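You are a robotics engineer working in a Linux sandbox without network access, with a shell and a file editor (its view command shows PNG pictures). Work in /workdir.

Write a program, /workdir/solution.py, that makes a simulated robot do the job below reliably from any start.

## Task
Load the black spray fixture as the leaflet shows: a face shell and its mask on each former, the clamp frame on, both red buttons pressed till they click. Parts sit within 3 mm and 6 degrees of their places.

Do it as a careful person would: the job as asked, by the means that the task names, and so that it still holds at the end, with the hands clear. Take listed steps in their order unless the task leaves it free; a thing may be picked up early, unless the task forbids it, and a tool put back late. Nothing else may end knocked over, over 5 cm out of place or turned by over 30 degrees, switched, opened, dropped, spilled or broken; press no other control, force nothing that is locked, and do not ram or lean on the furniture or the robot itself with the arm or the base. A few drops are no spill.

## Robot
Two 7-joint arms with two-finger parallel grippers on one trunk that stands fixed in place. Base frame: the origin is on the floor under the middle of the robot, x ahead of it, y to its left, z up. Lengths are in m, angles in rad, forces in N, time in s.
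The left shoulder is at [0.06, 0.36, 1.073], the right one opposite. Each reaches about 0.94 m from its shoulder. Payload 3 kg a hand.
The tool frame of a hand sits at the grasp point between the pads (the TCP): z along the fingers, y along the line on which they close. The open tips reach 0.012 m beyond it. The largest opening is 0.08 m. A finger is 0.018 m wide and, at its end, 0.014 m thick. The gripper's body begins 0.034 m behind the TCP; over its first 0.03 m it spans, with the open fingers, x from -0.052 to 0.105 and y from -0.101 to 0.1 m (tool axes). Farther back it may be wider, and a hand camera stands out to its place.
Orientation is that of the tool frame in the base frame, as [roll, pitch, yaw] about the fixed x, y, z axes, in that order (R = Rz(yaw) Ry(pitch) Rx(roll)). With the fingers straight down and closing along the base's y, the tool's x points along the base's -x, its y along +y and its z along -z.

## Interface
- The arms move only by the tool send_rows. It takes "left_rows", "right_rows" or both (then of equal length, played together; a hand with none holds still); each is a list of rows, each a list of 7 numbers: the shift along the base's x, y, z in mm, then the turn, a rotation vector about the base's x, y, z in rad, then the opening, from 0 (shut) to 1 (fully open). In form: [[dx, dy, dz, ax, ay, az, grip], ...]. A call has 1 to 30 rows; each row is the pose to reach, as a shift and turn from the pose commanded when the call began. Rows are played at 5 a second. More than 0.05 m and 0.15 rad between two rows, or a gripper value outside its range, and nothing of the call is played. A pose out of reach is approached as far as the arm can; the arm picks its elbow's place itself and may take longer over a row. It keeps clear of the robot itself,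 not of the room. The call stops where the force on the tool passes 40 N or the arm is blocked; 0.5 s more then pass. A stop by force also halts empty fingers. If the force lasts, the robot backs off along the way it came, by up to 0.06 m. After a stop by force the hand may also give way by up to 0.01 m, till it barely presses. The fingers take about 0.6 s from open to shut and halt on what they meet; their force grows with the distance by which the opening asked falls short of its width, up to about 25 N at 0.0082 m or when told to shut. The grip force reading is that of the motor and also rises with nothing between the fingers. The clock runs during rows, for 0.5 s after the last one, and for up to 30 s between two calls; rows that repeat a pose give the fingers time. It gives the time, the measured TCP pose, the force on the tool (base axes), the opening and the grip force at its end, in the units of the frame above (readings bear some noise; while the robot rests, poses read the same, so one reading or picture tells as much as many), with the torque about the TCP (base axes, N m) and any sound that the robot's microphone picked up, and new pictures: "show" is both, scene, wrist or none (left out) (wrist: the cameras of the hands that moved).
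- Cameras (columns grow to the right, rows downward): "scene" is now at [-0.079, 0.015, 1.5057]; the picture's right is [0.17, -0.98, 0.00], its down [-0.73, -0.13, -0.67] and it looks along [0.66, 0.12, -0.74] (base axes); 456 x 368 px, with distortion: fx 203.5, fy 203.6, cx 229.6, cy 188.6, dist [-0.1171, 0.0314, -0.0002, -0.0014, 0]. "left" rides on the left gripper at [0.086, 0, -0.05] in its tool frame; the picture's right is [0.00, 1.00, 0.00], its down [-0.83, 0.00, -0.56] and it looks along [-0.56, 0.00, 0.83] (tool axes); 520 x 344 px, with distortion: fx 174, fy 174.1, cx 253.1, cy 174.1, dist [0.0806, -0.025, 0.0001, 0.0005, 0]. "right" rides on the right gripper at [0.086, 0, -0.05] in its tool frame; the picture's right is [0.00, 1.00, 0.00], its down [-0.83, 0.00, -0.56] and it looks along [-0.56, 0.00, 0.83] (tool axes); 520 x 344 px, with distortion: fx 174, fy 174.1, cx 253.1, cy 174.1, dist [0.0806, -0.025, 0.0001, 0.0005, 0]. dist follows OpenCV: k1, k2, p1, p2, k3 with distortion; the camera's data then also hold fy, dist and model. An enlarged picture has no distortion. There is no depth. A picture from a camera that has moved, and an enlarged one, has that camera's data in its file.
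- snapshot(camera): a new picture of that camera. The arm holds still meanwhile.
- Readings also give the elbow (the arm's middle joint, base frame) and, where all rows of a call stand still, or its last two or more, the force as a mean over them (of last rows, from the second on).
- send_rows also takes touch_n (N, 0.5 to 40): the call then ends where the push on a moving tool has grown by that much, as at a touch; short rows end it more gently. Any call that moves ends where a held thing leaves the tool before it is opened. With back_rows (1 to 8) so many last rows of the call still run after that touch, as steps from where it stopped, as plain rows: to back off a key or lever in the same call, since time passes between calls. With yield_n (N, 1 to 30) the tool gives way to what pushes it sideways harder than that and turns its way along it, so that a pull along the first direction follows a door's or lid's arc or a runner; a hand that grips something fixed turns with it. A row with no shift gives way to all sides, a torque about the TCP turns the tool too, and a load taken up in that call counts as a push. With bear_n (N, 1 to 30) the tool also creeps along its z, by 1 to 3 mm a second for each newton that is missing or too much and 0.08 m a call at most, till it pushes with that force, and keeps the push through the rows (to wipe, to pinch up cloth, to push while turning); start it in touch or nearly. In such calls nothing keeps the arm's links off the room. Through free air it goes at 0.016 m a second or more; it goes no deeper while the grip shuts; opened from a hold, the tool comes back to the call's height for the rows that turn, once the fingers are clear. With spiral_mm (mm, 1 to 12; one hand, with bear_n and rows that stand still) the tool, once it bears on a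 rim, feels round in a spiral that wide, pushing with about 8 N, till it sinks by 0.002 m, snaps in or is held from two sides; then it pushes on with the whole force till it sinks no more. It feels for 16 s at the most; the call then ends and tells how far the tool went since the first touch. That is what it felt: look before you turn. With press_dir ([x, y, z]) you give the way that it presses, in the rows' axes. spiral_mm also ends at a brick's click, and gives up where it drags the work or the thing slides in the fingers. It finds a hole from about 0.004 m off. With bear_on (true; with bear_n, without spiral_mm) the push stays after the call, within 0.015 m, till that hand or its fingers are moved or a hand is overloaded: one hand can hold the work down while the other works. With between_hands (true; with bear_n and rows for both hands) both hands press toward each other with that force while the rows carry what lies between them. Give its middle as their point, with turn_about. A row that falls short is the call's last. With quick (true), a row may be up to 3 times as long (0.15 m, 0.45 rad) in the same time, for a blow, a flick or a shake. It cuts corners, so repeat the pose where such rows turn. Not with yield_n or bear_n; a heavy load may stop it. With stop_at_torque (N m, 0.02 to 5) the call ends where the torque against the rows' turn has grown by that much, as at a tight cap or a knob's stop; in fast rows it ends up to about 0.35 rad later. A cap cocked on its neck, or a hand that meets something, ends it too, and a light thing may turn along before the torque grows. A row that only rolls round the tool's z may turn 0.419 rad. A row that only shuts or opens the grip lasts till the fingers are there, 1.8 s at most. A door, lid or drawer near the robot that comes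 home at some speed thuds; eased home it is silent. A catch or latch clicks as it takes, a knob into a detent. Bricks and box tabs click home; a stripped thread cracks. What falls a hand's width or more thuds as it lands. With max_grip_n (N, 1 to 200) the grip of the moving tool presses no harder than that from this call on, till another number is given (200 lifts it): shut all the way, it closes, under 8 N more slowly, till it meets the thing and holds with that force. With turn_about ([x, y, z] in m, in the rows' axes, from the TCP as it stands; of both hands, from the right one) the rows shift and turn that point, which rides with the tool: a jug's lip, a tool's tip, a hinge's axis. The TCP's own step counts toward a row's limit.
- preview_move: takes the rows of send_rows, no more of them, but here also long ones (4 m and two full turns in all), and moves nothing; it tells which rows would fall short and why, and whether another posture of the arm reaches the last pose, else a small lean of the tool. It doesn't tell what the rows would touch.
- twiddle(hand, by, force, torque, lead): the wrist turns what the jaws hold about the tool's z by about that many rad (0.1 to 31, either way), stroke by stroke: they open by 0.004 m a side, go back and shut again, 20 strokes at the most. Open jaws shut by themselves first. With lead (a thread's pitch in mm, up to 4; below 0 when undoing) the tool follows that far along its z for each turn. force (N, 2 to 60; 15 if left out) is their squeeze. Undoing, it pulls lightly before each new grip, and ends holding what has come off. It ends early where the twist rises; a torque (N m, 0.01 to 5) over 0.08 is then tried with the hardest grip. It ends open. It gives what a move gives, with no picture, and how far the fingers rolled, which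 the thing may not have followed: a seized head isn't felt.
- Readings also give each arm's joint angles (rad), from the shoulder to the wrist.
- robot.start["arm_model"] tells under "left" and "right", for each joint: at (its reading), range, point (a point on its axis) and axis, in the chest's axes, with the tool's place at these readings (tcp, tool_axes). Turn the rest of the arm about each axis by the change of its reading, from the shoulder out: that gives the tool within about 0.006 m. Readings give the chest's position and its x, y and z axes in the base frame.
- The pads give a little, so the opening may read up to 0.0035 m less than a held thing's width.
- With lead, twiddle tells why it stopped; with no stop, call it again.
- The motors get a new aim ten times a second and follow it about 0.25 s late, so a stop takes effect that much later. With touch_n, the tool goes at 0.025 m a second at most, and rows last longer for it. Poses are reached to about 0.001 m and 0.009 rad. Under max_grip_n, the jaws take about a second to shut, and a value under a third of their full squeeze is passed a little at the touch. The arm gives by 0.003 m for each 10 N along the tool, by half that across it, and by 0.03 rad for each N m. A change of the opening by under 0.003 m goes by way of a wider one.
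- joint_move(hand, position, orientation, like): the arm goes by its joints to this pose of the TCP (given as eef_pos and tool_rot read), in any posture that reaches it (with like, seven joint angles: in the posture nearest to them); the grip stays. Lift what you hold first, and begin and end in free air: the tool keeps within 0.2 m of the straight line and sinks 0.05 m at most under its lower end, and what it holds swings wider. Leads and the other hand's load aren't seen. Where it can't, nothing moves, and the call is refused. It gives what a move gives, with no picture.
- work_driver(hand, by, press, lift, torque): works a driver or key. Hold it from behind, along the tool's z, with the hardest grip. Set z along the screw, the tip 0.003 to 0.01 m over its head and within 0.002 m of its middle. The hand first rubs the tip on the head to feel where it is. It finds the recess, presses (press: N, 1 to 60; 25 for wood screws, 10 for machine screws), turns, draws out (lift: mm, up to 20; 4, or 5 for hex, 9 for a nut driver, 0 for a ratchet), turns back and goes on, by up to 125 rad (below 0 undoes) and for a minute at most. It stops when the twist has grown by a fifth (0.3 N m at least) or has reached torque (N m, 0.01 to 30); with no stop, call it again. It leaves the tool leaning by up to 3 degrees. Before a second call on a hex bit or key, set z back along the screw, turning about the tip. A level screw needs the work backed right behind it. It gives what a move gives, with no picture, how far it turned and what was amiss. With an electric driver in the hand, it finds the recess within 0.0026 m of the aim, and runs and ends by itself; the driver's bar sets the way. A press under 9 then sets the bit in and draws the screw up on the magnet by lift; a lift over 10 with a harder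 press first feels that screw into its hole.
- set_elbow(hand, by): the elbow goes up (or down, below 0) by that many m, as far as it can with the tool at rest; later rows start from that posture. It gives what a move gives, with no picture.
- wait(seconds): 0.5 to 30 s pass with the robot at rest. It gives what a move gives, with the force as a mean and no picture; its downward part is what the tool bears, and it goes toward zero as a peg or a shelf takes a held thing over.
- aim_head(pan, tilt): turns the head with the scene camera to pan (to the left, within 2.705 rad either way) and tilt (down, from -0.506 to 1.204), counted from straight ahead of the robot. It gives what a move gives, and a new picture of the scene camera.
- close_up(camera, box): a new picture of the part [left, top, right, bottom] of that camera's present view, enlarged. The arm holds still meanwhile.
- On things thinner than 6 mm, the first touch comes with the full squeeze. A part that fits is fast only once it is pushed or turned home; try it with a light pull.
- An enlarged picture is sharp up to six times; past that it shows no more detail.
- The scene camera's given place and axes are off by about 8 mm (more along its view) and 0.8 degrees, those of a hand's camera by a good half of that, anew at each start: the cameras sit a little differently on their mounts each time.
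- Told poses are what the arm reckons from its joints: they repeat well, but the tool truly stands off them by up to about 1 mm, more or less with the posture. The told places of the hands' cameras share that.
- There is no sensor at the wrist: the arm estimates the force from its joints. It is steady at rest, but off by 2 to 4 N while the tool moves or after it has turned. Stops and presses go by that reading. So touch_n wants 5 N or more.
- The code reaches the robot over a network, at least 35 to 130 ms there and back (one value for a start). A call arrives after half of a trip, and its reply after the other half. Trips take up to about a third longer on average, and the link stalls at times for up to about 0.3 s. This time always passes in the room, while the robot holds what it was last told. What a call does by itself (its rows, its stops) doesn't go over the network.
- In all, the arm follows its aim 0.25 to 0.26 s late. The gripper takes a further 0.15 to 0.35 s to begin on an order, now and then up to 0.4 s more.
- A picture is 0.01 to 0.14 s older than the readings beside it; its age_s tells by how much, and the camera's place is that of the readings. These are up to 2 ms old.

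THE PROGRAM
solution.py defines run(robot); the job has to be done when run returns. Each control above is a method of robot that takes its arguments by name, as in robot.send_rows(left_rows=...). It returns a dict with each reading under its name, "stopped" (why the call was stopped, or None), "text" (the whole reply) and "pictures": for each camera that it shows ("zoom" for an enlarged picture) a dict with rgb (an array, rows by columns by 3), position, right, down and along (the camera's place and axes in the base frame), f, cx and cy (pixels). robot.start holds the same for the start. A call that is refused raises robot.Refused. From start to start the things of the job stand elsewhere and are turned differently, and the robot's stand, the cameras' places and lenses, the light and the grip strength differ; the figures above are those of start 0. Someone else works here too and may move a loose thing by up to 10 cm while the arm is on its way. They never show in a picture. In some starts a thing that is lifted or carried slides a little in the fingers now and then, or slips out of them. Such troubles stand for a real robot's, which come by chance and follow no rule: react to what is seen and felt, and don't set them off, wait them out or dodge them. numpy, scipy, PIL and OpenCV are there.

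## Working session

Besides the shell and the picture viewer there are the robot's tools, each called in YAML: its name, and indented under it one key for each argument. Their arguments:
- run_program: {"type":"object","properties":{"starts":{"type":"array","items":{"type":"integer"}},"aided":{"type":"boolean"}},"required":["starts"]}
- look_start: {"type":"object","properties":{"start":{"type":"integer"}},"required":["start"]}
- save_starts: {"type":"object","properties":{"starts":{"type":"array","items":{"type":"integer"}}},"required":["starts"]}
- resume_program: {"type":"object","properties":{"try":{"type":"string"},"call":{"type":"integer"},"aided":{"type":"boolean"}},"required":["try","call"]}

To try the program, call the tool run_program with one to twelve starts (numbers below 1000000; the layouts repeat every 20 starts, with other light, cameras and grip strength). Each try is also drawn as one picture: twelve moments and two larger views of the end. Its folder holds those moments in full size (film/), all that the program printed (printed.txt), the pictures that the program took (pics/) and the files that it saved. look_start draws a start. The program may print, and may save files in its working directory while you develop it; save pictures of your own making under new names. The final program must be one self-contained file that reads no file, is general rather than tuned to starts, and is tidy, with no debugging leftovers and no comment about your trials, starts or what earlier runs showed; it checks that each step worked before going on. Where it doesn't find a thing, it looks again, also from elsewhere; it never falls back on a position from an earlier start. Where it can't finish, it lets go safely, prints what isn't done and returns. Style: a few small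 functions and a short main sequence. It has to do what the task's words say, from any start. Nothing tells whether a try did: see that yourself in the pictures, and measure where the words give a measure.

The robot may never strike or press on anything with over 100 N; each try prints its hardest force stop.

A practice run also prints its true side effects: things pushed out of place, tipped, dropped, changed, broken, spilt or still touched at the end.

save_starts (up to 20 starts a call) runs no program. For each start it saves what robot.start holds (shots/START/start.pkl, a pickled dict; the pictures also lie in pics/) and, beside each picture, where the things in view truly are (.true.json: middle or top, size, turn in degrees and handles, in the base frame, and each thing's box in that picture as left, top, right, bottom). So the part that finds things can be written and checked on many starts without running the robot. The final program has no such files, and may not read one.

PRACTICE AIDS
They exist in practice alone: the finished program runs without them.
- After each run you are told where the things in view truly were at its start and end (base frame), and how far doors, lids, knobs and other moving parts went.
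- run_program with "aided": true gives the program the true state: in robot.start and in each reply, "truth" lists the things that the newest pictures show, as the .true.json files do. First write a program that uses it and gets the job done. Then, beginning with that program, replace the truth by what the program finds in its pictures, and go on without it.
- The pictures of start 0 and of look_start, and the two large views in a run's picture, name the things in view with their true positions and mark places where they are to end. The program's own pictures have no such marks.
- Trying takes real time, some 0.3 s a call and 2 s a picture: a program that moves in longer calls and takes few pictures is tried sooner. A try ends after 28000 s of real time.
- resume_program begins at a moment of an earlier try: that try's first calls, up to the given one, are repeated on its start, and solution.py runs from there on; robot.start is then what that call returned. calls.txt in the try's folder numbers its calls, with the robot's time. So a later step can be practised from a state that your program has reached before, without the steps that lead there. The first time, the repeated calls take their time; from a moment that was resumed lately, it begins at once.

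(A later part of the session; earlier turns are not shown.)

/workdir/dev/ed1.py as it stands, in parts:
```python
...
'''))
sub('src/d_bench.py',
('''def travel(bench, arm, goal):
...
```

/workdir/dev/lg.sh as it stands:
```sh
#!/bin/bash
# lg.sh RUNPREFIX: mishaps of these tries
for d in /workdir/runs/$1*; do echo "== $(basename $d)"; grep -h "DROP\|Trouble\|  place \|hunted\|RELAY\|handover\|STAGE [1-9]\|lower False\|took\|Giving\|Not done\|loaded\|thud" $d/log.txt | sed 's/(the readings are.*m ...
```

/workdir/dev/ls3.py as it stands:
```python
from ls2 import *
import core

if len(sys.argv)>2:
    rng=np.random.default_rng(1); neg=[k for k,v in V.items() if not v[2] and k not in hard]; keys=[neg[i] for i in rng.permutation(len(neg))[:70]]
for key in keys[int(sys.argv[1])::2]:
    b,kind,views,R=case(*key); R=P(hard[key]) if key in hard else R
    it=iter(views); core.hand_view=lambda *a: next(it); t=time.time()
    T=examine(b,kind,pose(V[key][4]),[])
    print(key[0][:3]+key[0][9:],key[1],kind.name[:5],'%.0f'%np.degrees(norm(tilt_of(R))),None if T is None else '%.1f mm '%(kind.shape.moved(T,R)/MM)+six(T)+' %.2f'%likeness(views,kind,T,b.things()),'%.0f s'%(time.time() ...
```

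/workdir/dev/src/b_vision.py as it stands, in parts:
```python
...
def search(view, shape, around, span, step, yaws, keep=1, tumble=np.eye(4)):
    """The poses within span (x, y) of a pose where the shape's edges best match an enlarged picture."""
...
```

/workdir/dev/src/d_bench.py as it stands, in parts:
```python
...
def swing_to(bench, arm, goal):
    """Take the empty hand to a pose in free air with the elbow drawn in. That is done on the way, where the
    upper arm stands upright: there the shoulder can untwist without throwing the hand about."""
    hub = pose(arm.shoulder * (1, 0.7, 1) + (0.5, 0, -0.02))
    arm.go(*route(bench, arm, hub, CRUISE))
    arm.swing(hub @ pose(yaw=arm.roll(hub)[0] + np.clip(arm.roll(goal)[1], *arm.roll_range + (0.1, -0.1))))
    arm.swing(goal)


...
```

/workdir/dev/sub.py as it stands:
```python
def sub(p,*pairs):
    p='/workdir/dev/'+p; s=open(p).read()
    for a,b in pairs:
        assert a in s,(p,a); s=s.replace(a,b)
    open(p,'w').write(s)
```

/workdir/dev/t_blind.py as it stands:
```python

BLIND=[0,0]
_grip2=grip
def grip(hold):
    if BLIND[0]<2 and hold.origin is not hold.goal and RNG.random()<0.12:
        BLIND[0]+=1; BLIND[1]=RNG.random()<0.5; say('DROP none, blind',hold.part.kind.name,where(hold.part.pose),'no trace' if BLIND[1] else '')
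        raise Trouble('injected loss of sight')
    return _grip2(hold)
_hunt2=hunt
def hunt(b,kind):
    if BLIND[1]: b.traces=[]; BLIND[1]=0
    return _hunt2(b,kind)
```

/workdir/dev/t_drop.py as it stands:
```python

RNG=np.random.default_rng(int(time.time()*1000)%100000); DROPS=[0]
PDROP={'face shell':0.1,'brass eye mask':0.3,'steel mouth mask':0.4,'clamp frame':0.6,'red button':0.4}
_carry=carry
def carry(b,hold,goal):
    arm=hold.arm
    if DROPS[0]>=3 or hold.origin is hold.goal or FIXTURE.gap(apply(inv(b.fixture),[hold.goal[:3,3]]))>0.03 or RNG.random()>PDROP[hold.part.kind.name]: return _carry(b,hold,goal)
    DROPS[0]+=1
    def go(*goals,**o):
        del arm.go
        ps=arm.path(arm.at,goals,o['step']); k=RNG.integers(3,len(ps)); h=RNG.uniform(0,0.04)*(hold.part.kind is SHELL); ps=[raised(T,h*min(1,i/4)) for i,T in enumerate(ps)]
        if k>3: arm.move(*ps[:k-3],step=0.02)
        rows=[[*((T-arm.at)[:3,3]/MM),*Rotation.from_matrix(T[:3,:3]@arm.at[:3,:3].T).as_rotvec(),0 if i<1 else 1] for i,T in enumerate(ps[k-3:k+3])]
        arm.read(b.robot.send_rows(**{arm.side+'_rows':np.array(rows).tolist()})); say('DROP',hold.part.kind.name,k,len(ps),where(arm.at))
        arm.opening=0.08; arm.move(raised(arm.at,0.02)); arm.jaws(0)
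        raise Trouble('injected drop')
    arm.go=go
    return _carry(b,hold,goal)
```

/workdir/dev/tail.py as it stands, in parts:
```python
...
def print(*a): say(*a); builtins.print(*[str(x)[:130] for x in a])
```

run_program:
  starts: [520,524,528,534]

```text
start 520: the program ran to its end; ended at 614 s after 415 calls; force stops 0; side effects: none; picture: runs/043_start520/film.png
truly, at the start (base frame, m): white face shell middle [0.49, -0.153, 0.762], turned -82.0 degrees; brass eye mask middle [0.687, 0.347, 0.765], turned -100.0 degrees; white face shell middle [0.486, -0.221, 0.762], turned -109.0 degrees; brass eye mask middle [0.822, 0.443, 0.765], turned -94.0 degrees; white face shell middle [0.572, -0.158, 0.762], turned -102.0 degrees; steel mouth mask middle [0.69, 0.497, 0.763], turned 110.0 degrees; white face shell middle [0.592, -0.225, 0.762], turned 1.0 degrees; steel mouth mask middle [0.819, 0.359, 0.765], turned -90.0 degrees; blue clamp frame middle [0.711, 0.114, 0.769], turned -105.0 degrees; red clamp button middle [0.759, -0.191, 0.761], turned 125.0 degrees; red clamp button middle [0.721, -0.098, 0.761], turned -111.0 degrees; tray of face shells middle [0.53, -0.19, 0.757], turned -94.0 degrees; wooden rest middle [0.711, 0.114, 0.756], turned -105.0 degrees; steel paint mask with 9 windows middle [0.4, 0.2, 0.76], turned -104.0 degrees; tray of face masks middle [0.761, 0.403, 0.757], turned -92.0 degrees; masking leaflet middle [0.944, 0.053, 0.883], turned -86.0 degrees
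truly, at the end (base frame, m): white face shell middle [0.589, 0.134, 0.77], turned -89.0 degrees; brass eye mask middle [0.59, 0.202, 0.777], turned -90.0 degrees; white face shell middle [0.589, 0.202, 0.77], turned -90.0 degrees; brass eye mask middle [0.59, 0.134, 0.777], turned -90.0 degrees; white face shell middle [0.589, -0.002, 0.77], turned -90.0 degrees; steel mouth mask middle [0.59, -0.002, 0.777], turned -90.0 degrees; white face shell middle [0.589, 0.066, 0.77], turned -90.0 degrees; steel mouth mask middle [0.59, 0.066, 0.777], turned -90.0 degrees; blue clamp frame middle [0.59, 0.1, 0.788], turned 90.0 degrees; red clamp button middle [0.59, -0.052, 0.806], turned 120.0 degrees; red clamp button middle [0.59, 0.252, 0.806], turned -113.0 degrees; red stop button of the right fume booth middle [0.508, 0.598, 0.985], slid to -0.0 (shut 0.0, open 0.004); green start button of the right fume booth middle [0.508, 0.604, 0.898], slid to -0.0 (shut 0.0, open 0.004); steel paint mask with 15 windows middle [0.41, 0.45, 0.761], turned -84.0 degrees; fan speed knob of the right fume booth middle [0.505, 0.598, 0.82], turned to 0.0 degrees (shut 0.0, open 120.0); small red tray middle [0.368, 0.71, 0.764], turned -86.0 degrees
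truly, parts that move: red stop button of the right fume booth slides from 0 (shut) to 4 (open) mm: -0 at the start, -0 to -0 on the way, -0 at the end; green start button of the right fume booth slides from 0 (shut) to 4 (open) mm: -0 at the start, -0 to -0 on the way, -0 at the end; fan speed knob of the right fume booth turns from 0 (shut) to 120 (open) degrees: 0 at the start, 0 to 0 on the way, 0 at the end
The fixture is loaded.

start 524: the program ran to its end; ended at 570 s after 378 calls; force stops 0; side effects: none; picture: runs/043_start524/film.png
truly, at the start (base frame, m): white face shell middle [0.509, -0.161, 0.762], turned -78.0 degrees; brass eye mask middle [0.613, 0.398, 0.765], turned -87.0 degrees; white face shell middle [0.509, -0.229, 0.762], turned -105.0 degrees; brass eye mask middle [0.732, 0.481, 0.765], turned -92.0 degrees; white face shell middle [0.591, -0.161, 0.762], turned -98.0 degrees; steel mouth mask middle [0.597, 0.515, 0.765], turned -86.0 degrees; white face shell middle [0.591, -0.229, 0.762], turned -70.0 degrees; steel mouth mask middle [0.747, 0.393, 0.765], turned -88.0 degrees; blue clamp frame middle [0.697, 0.125, 0.769], turned -91.0 degrees; red clamp button middle [0.696, -0.231, 0.761], turned 137.0 degrees; red clamp button middle [0.692, -0.077, 0.761], turned -128.0 degrees; wooden rest middle [0.697, 0.125, 0.756], turned -91.0 degrees; steel paint mask with 9 windows middle [0.4, 0.2, 0.76], turned -104.0 degrees; tray of face shells middle [0.551, -0.195, 0.757], turned -90.0 degrees; tray of face masks middle [0.673, 0.439, 0.757], turned -90.0 degrees; red stop button of the right fume booth middle [0.508, 0.598, 0.985], slid to -0.0 (shut 0.0, open 0.004)
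truly, at the end (base frame, m): white face shell middle [0.589, 0.134, 0.77], turned -90.0 degrees; brass eye mask middle [0.59, 0.202, 0.777], turned -90.0 degrees; white face shell middle [0.589, -0.002, 0.77], turned -89.0 degrees; brass eye mask middle [0.59, 0.134, 0.777], turned -90.0 degrees; white face shell middle [0.589, 0.066, 0.77], turned -89.0 degrees; steel mouth mask middle [0.59, -0.002, 0.777], turned -90.0 degrees; white face shell middle [0.589, 0.202, 0.77], turned -90.0 degrees; steel mouth mask middle [0.59, 0.066, 0.777], turned -90.0 degrees; blue clamp frame middle [0.59, 0.1, 0.788], turned -90.0 degrees; red clamp button middle [0.59, -0.052, 0.806], turned 138.0 degrees; red clamp button middle [0.59, 0.252, 0.808], turned -132.0 degrees; red stop button of the right fume booth middle [0.508, 0.598, 0.985], slid to -0.0 (shut 0.0, open 0.004); green start button of the right fume booth middle [0.508, 0.604, 0.898], slid to -0.0 (shut 0.0, open 0.004); steel paint mask with 15 windows middle [0.41, 0.45, 0.761], turned -84.0 degrees; fan speed knob of the right fume booth middle [0.505, 0.598, 0.82], turned to 0.0 degrees (shut 0.0, open 120.0); small red tray middle [0.368, 0.71, 0.764], turned -86.0 degrees
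truly, parts that move: red stop button of the right fume booth slides from 0 (shut) to 4 (open) mm: -0 at the start, -0 to -0 on the way, -0 at the end; green start button of the right fume booth slides from 0 (shut) to 4 (open) mm: -0 at the start, -0 to -0 on the way, -0 at the end; fan speed knob of the right fume booth turns from 0 (shut) to 120 (open) degrees: 0 at the start, 0 to 0 on the way, 0 at the end
The fixture is loaded.

start 528: the program ran to its end; ended at 717 s after 435 calls; force stops 0; side effects: none; picture: runs/043_start528/film.png
truly, at the start (base frame, m): white face shell middle [0.535, -0.157, 0.762], turned -82.0 degrees; brass eye mask middle [0.688, 0.364, 0.765], turned -75.0 degrees; white face shell middle [0.53, -0.224, 0.762], turned -109.0 degrees; brass eye mask middle [0.785, 0.471, 0.765], turned -80.0 degrees; white face shell middle [0.617, -0.163, 0.762], turned -102.0 degrees; steel mouth mask middle [0.641, 0.494, 0.763], turned -95.0 degrees; white face shell middle [0.612, -0.231, 0.762], turned -74.0 degrees; steel mouth mask middle [0.803, 0.389, 0.765], turned -76.0 degrees; blue clamp frame middle [0.726, 0.079, 0.769], turned -100.0 degrees; red clamp button middle [0.726, -0.253, 0.761], turned -138.0 degrees; red clamp button middle [0.405, -0.195, 0.761], turned -41.0 degrees; wooden rest middle [0.726, 0.079, 0.756], turned -100.0 degrees; steel paint mask with 9 windows middle [0.4, 0.2, 0.76], turned -104.0 degrees; tray of face shells middle [0.574, -0.194, 0.757], turned -94.0 degrees; masking leaflet middle [0.914, 0.036, 0.883], turned -91.0 degrees; tray of face masks middle [0.737, 0.418, 0.757], turned -78.0 degrees
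truly, at the end (base frame, m): white face shell middle [0.589, 0.066, 0.77], turned -90.0 degrees; brass eye mask middle [0.59, 0.202, 0.777], turned -90.0 degrees; white face shell middle [0.59, 0.202, 0.77], turned -90.0 degrees; brass eye mask middle [0.59, 0.134, 0.777], turned -90.0 degrees; white face shell middle [0.589, -0.002, 0.77], turned -90.0 degrees; steel mouth mask middle [0.59, -0.002, 0.777], turned -90.0 degrees; white face shell middle [0.589, 0.134, 0.77], turned -90.0 degrees; steel mouth mask middle [0.59, 0.066, 0.777], turned -90.0 degrees; blue clamp frame middle [0.59, 0.1, 0.788], turned 90.0 degrees; red clamp button middle [0.59, -0.052, 0.806], turned -139.0 degrees; red clamp button middle [0.59, 0.252, 0.806], turned -40.0 degrees; red stop button of the right fume booth middle [0.508, 0.598, 0.985], slid to -0.0 (shut 0.0, open 0.004); green start button of the right fume booth middle [0.508, 0.604, 0.898], slid to -0.0 (shut 0.0, open 0.004); steel paint mask with 15 windows middle [0.41, 0.45, 0.761], turned -84.0 degrees; fan speed knob of the right fume booth middle [0.505, 0.598, 0.82], turned to 0.0 degrees (shut 0.0, open 120.0); small red tray middle [0.368, 0.71, 0.764], turned -86.0 degrees
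truly, parts that move: red stop button of the right fume booth slides from 0 (shut) to 4 (open) mm: -0 at the start, -0 to -0 on the way, -0 at the end; green start button of the right fume booth slides from 0 (shut) to 4 (open) mm: -0 at the start, -0 to -0 on the way, -0 at the end; fan speed knob of the right fume booth turns from 0 (shut) to 120 (open) degrees: 0 at the start, 0 to 0 on the way, 0 at the end
Trouble: the left arm was stopped (stopped in row 12 (left hand): the held thing left the tool; the commanded pose is now the measured one)
The fixture is loaded.

start 534: the program ran to its end; ended at 664 s after 415 calls; force stops 0; side effects: none; picture: runs/043_start534/film.png
truly, at the start (base frame, m): white face shell middle [0.36, -0.15, 0.762], turned -124.0 degrees; brass eye mask middle [0.494, 0.401, 0.765], turned -86.0 degrees; white face shell middle [0.376, -0.231, 0.762], turned -97.0 degrees; brass eye mask middle [0.61, 0.487, 0.765], turned -91.0 degrees; white face shell middle [0.448, -0.152, 0.762], turned -90.0 degrees; steel mouth mask middle [0.492, 0.485, 0.765], turned -92.0 degrees; white face shell middle [0.486, -0.228, 0.762], turned -172.0 degrees; steel mouth mask middle [0.613, 0.387, 0.765], turned 82.0 degrees; blue clamp frame middle [0.622, 0.147, 0.769], turned -98.0 degrees; red clamp button middle [0.649, -0.159, 0.761], turned 160.0 degrees; red clamp button middle [0.556, -0.172, 0.761], turned 89.0 degrees; wooden rest middle [0.622, 0.147, 0.756], turned -98.0 degrees; steel paint mask with 9 windows middle [0.3, 0.2, 0.76], turned -104.0 degrees; tray of face shells middle [0.413, -0.191, 0.757], turned -82.0 degrees; masking leaflet middle [0.847, 0.055, 0.883], turned -81.0 degrees
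truly, at the end (base frame, m): white face shell middle [0.489, 0.134, 0.77], turned -90.0 degrees; brass eye mask middle [0.49, 0.202, 0.777], turned -90.0 degrees; white face shell middle [0.489, 0.202, 0.77], turned -90.0 degrees; brass eye mask middle [0.49, 0.134, 0.777], turned -90.0 degrees; white face shell middle [0.489, -0.002, 0.77], turned -90.0 degrees; steel mouth mask middle [0.49, -0.002, 0.777], turned -90.0 degrees; white face shell middle [0.489, 0.066, 0.77], turned -90.0 degrees; steel mouth mask middle [0.49, 0.066, 0.777], turned -90.0 degrees; blue clamp frame middle [0.49, 0.1, 0.788], turned 90.0 degrees; red clamp button middle [0.49, -0.052, 0.808], turned 163.0 degrees; red clamp button middle [0.49, 0.252, 0.808], turned 90.0 degrees; red stop button of the right fume booth middle [0.408, 0.598, 0.985], slid to -0.0 (shut 0.0, open 0.004); green start button of the right fume booth middle [0.408, 0.604, 0.898], slid to -0.0 (shut 0.0, open 0.004); fan speed knob of the right fume booth middle [0.405, 0.598, 0.82], turned to 0.0 degrees (shut 0.0, open 120.0); steel paint mask with 15 windows middle [0.31, 0.45, 0.761], turned -84.0 degrees; tray of face masks middle [0.552, 0.444, 0.757], turned -89.0 degrees
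truly, parts that move: red stop button of the right fume booth slides from 0 (shut) to 4 (open) mm: -0 at the start, -0 to -0 on the way, -0 at the end; green start button of the right fume booth slides from 0 (shut) to 4 (open) mm: -0 at the start, -0 to -0 on the way, -0 at the end; fan speed knob of the right fume booth turns from 0 (shut) to 120 (open) degrees: 0 at the start, 0 to 0 on the way, 0 at the end
Trouble: the left arm was stopped (stopped in row 10 (left hand): the held thing left the tool; the commanded pose is now the measured one)
The fixture is loaded.
```

```bash
cd /workdir/dev; grep -c LEANT /workdir/runs/043*/log.txt; ./lg.sh 043 | cut -c1-200 | head -50; python3 - <<'E'
import glob,re,numpy as np
rows=[]
for f in sorted(glob.glob('/workdir/runs/043*/log.txt')):
    for l in open(f):
        m=re.search(r'straighten (\w+) \((\S+) (\S+) (\S+) y(\S+) t(\S+)\) \[(.*?)\] -> \[(.*?)\] (\S+) s ?(.*)',l)
        if m:
            a,b=(np.array(m[k].split(),float) for k in (7,8)); rows.append((f.split('/')[3],m[1],float(m[2]),float(m[3]),float(m[4]),a,b,float(m[9]),m[10]))
np.set_printoptions(precision=2,suppress=True)
hub=[r for r in rows if abs(r[4]-1.053)<0.002]; oth=[r for r in rows if abs(r[4]-1.053)>=0.002]
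print(len(hub),len(oth))
print('hub q2 before',np.percentile([abs(r[5][1]) for r in hub],[50,90,100]),'after',np.percentile([r[6][1] for r in hub],[0,50,100]),'q3 before',np.percentile([abs(r[5][2]) for r in hub],[50,90,100]),'after',np.percentile([abs(r[6][2]) for r in hub],[50,90,100]))
print('goal q3 after',np.percentile([abs(r[6][2]) for r in oth],[50,90,100]),'times',np.percentile([r[7] for r in hub],[50,100]),np.percentile([r[7] for r in oth],[50,100]))
for r in sorted(hub,key=lambda r:-abs(r[5][1]))[:4]+sorted(hub,key=lambda r:-abs(r[6][2]))[:4]+sorted(oth,key=lambda r:-abs(r[6][2]))[:6]: print(r)
E
```

```text
/workdir/runs/043_start520/log.txt:0
/workdir/runs/043_start524/log.txt:0
/workdir/runs/043_start528/log.txt:0
/workdir/runs/043_start534/log.txt:0
== 043_start520
 602 RELAY
 949   lower False [-0.1 0.1 8.3|0.4 -0.2 0.0] F [-1.  -0.8  0.8]
 988 The fixture is loaded.
== 043_start524
 905 The fixture is loaded.
== 043_start528
 495 Trouble: the left arm was stopped ( 12 (left hand): the held thing left the tool)
 681 [54, 55]   place  (0.7660 0.4334 0.7564 y11 t13.0) 0.87 0.87 middle [765.45 435.79 767.1 ] 27 s
 854 RELAY
1222 The fixture is loaded.
== 043_start534
 496 Trouble: the left arm was stopped ( 10 (left hand): the held thing left the tool)
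 659 [55, 56]   place  (0.6034 0.4639 0.7548 y-0 t0.4) 0.88 0.79 middle [603.43 463.97 765.77] 27 s
1124 The fixture is loaded.
94 94
hub q2 before [0.09 0.13 0.28] after [-0.09 -0.09 -0.09] q3 before [0.44 0.77 1.24] after [0.04 0.12 0.15]
goal q3 after [0.01 0.07 0.48] times [1.7 3.3] [2.1 2.9]
('043_start534', 'left', 0.5601, 0.2521, 1.0531, array([ 1.52, -0.28, -1.24,  2.21, -0.31,  1.05,  0.44]), array([ 0.09, -0.09,  0.12,  2.22,  0.01,  1.01, -0.42]), 3.2, '')
('043_start528', 'right', 0.5601, -0.252, 1.0529, array([-1.03, -0.25,  1.19,  2.21,  0.27,  1.04,  0.01]), array([ 0.06, -0.09,  0.15,  2.22,  0.02,  1.  , -0.43]), 2.5, '')
('043_start534', 'right', 0.5601, -0.2519, 1.0531, array([-0.94, -0.21,  1.11,  2.22,  0.21,  1.02,  0.05]), array([ 0.28, -0.09, -0.06,  2.22, -0.01,  1.01, -0.41]), 2.8, '')
('043_start528', 'left', 0.5601, 0.252, 1.0529, array([-0.84, -0.17,  1.02,  2.22,  0.17,  1.02,  0.08]), array([ 0.14, -0.09,  0.07,  2.22,  0.01,  1.01, -0.42]), 2.4, '')
('043_start528', 'right', 0.5601, -0.252, 1.0529, array([-1.03, -0.25,  1.19,  2.21,  0.27,  1.04,  0.01]), array([ 0.06, -0.09,  0.15,  2.22,  0.02,  1.  , -0.43]), 2.5, '')
('043_start534', 'left', 0.5601, 0.2521, 1.0531, array([-0.24, -0.09,  0.44,  2.21,  0.04,  1.02,  0.18]), array([ 0.06, -0.09,  0.15,  2.22,  0.02,  1.01,  1.32]), 2.3, '')
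('043_start528', 'left', 0.5601, 0.252, 1.0529, array([-0.23, -0.09,  0.44,  2.22,  0.05,  1.01,  0.17]), array([ 0.07, -0.09,  0.14,  2.22,  0.01,  1.  ,  1.29]), 2.3, '')
('043_start534', 'left', 0.5601, 0.2521, 1.0531, array([-0.29, -0.1 ,  0.5 ,  2.22,  0.06,  1.  ,  0.16]), array([ 0.07, -0.09,  0.14,  2.22,  0.02,  1.01,  1.33]), 2.4, '')
('043_start528', 'left', 0.7251, 0.0788, 0.9513, array([ 0.09, -0.09,  0.12,  2.22,  0.01,  1.  ,  1.78]), array([ 0.76,  0.72, -0.48,  1.41,  0.35,  1.1 ,  1.6 ]), 2.9, '')
('043_start534', 'left', 0.6221, 0.148, 0.9517, array([ 0.13, -0.09,  0.09,  2.22,  0.01,  1.  ,  1.78]), array([ 0.69,  0.32, -0.35,  1.99,  0.14,  0.86,  1.69]), 1.6, '')
('043_start528', 'left', 0.7897, 0.4524, 0.9474, array([ 0.12, -0.09,  0.09,  2.22,  0.01,  1.01,  1.63]), array([ 0.11,  0.74, -0.33,  1.33,  0.24,  1.11,  1.51]), 2.3, '')
('043_start534', 'left', 0.4908, 0.4491, 0.9461, array([ 0.06, -0.09,  0.15,  2.22,  0.02,  1.01,  1.32]), array([-0.4 , -0.13,  0.24,  2.59, -0.27,  0.66,  1.6 ]), 1.7, '')
('043_start520', 'left', 0.7109, 0.1137, 0.9524, array([ 0.14, -0.09,  0.07,  2.22,  0.01,  1.  ,  1.66]), array([ 0.55,  0.58, -0.23,  1.57,  0.15,  1.01,  1.58]), 1.9, '')
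('043_start520', 'left', 0.6535, 0.4694, 0.9582, array([ 0.11, -0.09,  0.1 ,  2.22,  0.01,  1.01,  1.32]), array([-0.  ,  0.29, -0.14,  1.99, -0.21,  0.86,  1.51]), 1.3, '')
```

View /workdir/runs/043_start534/film.png

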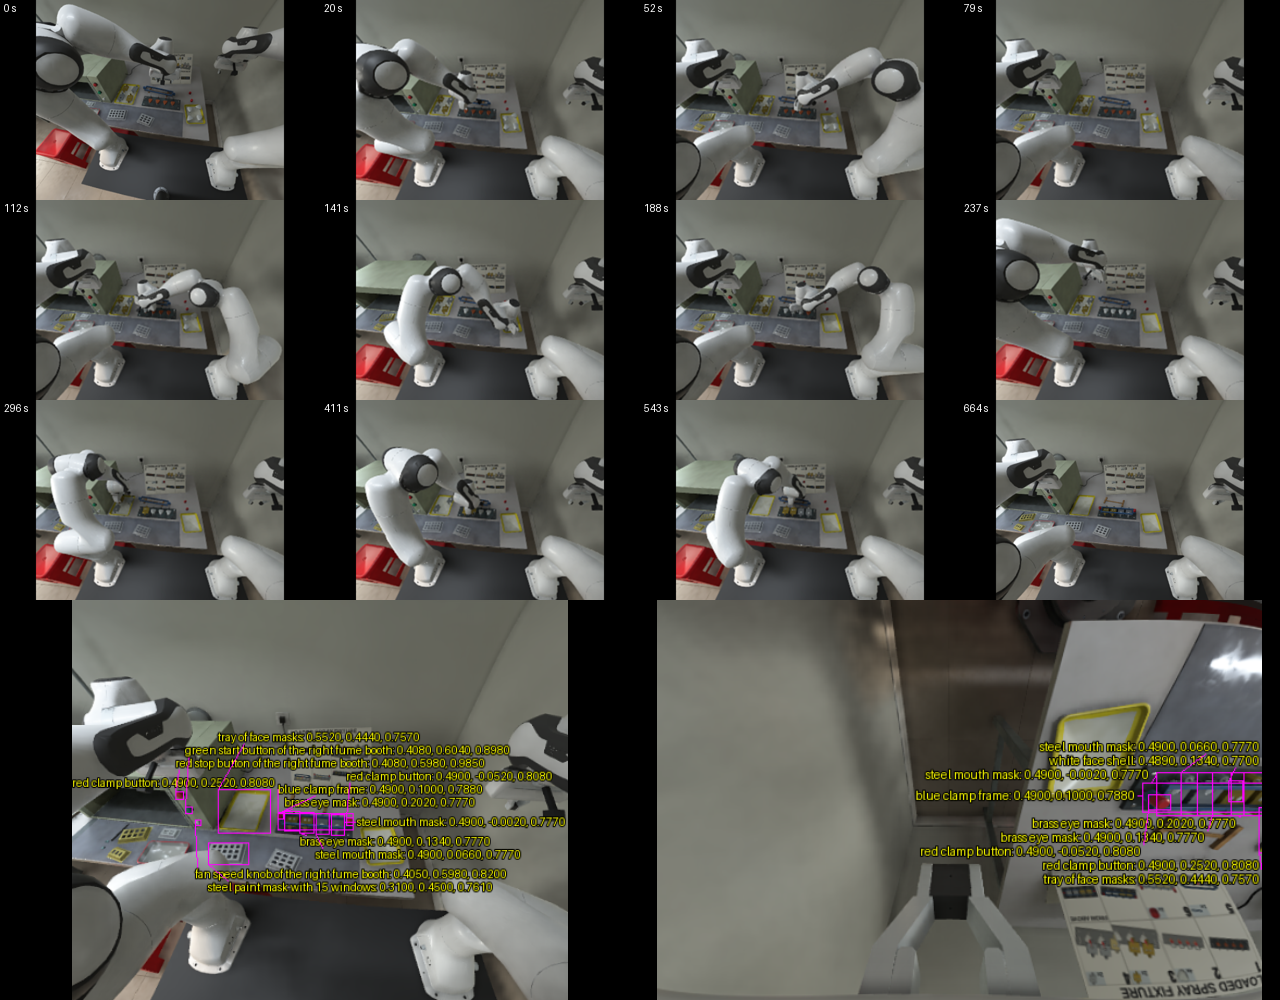

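```bash
cd /workdir/dev; python3 - <<'E'
from sub import sub
sub('src/d_bench.py',("(0.5, 0, -0.02))","(0.53, 0, -0.02))"))
sub('t_drop.py',("DROPS[0]>=3","DROPS[0]>=2"))
sub('t_blind.py',("BLIND[0]<2","BLIND[0]<1"))
E
rm -rf bak/src_044; cp -r src bak/src_044
cat t_dbg.py quiet.py t_drop.py t_blind.py > tail.py; ./build.sh tail.py
export OMP_NUM_THREADS=1 OPENBLAS_NUM_THREADS=1
(nohup python3 ls3.py 0 > l3_0.out 2>&1; nohup python3 ls3.py 0 n > l3_0n.out 2>&1) &
(nohup python3 ls3.py 1 > l3_1.out 2>&1; nohup python3 ls3.py 1 n > l3_1n.out 2>&1) &
sleep 1; echo started
```

```text
started
```

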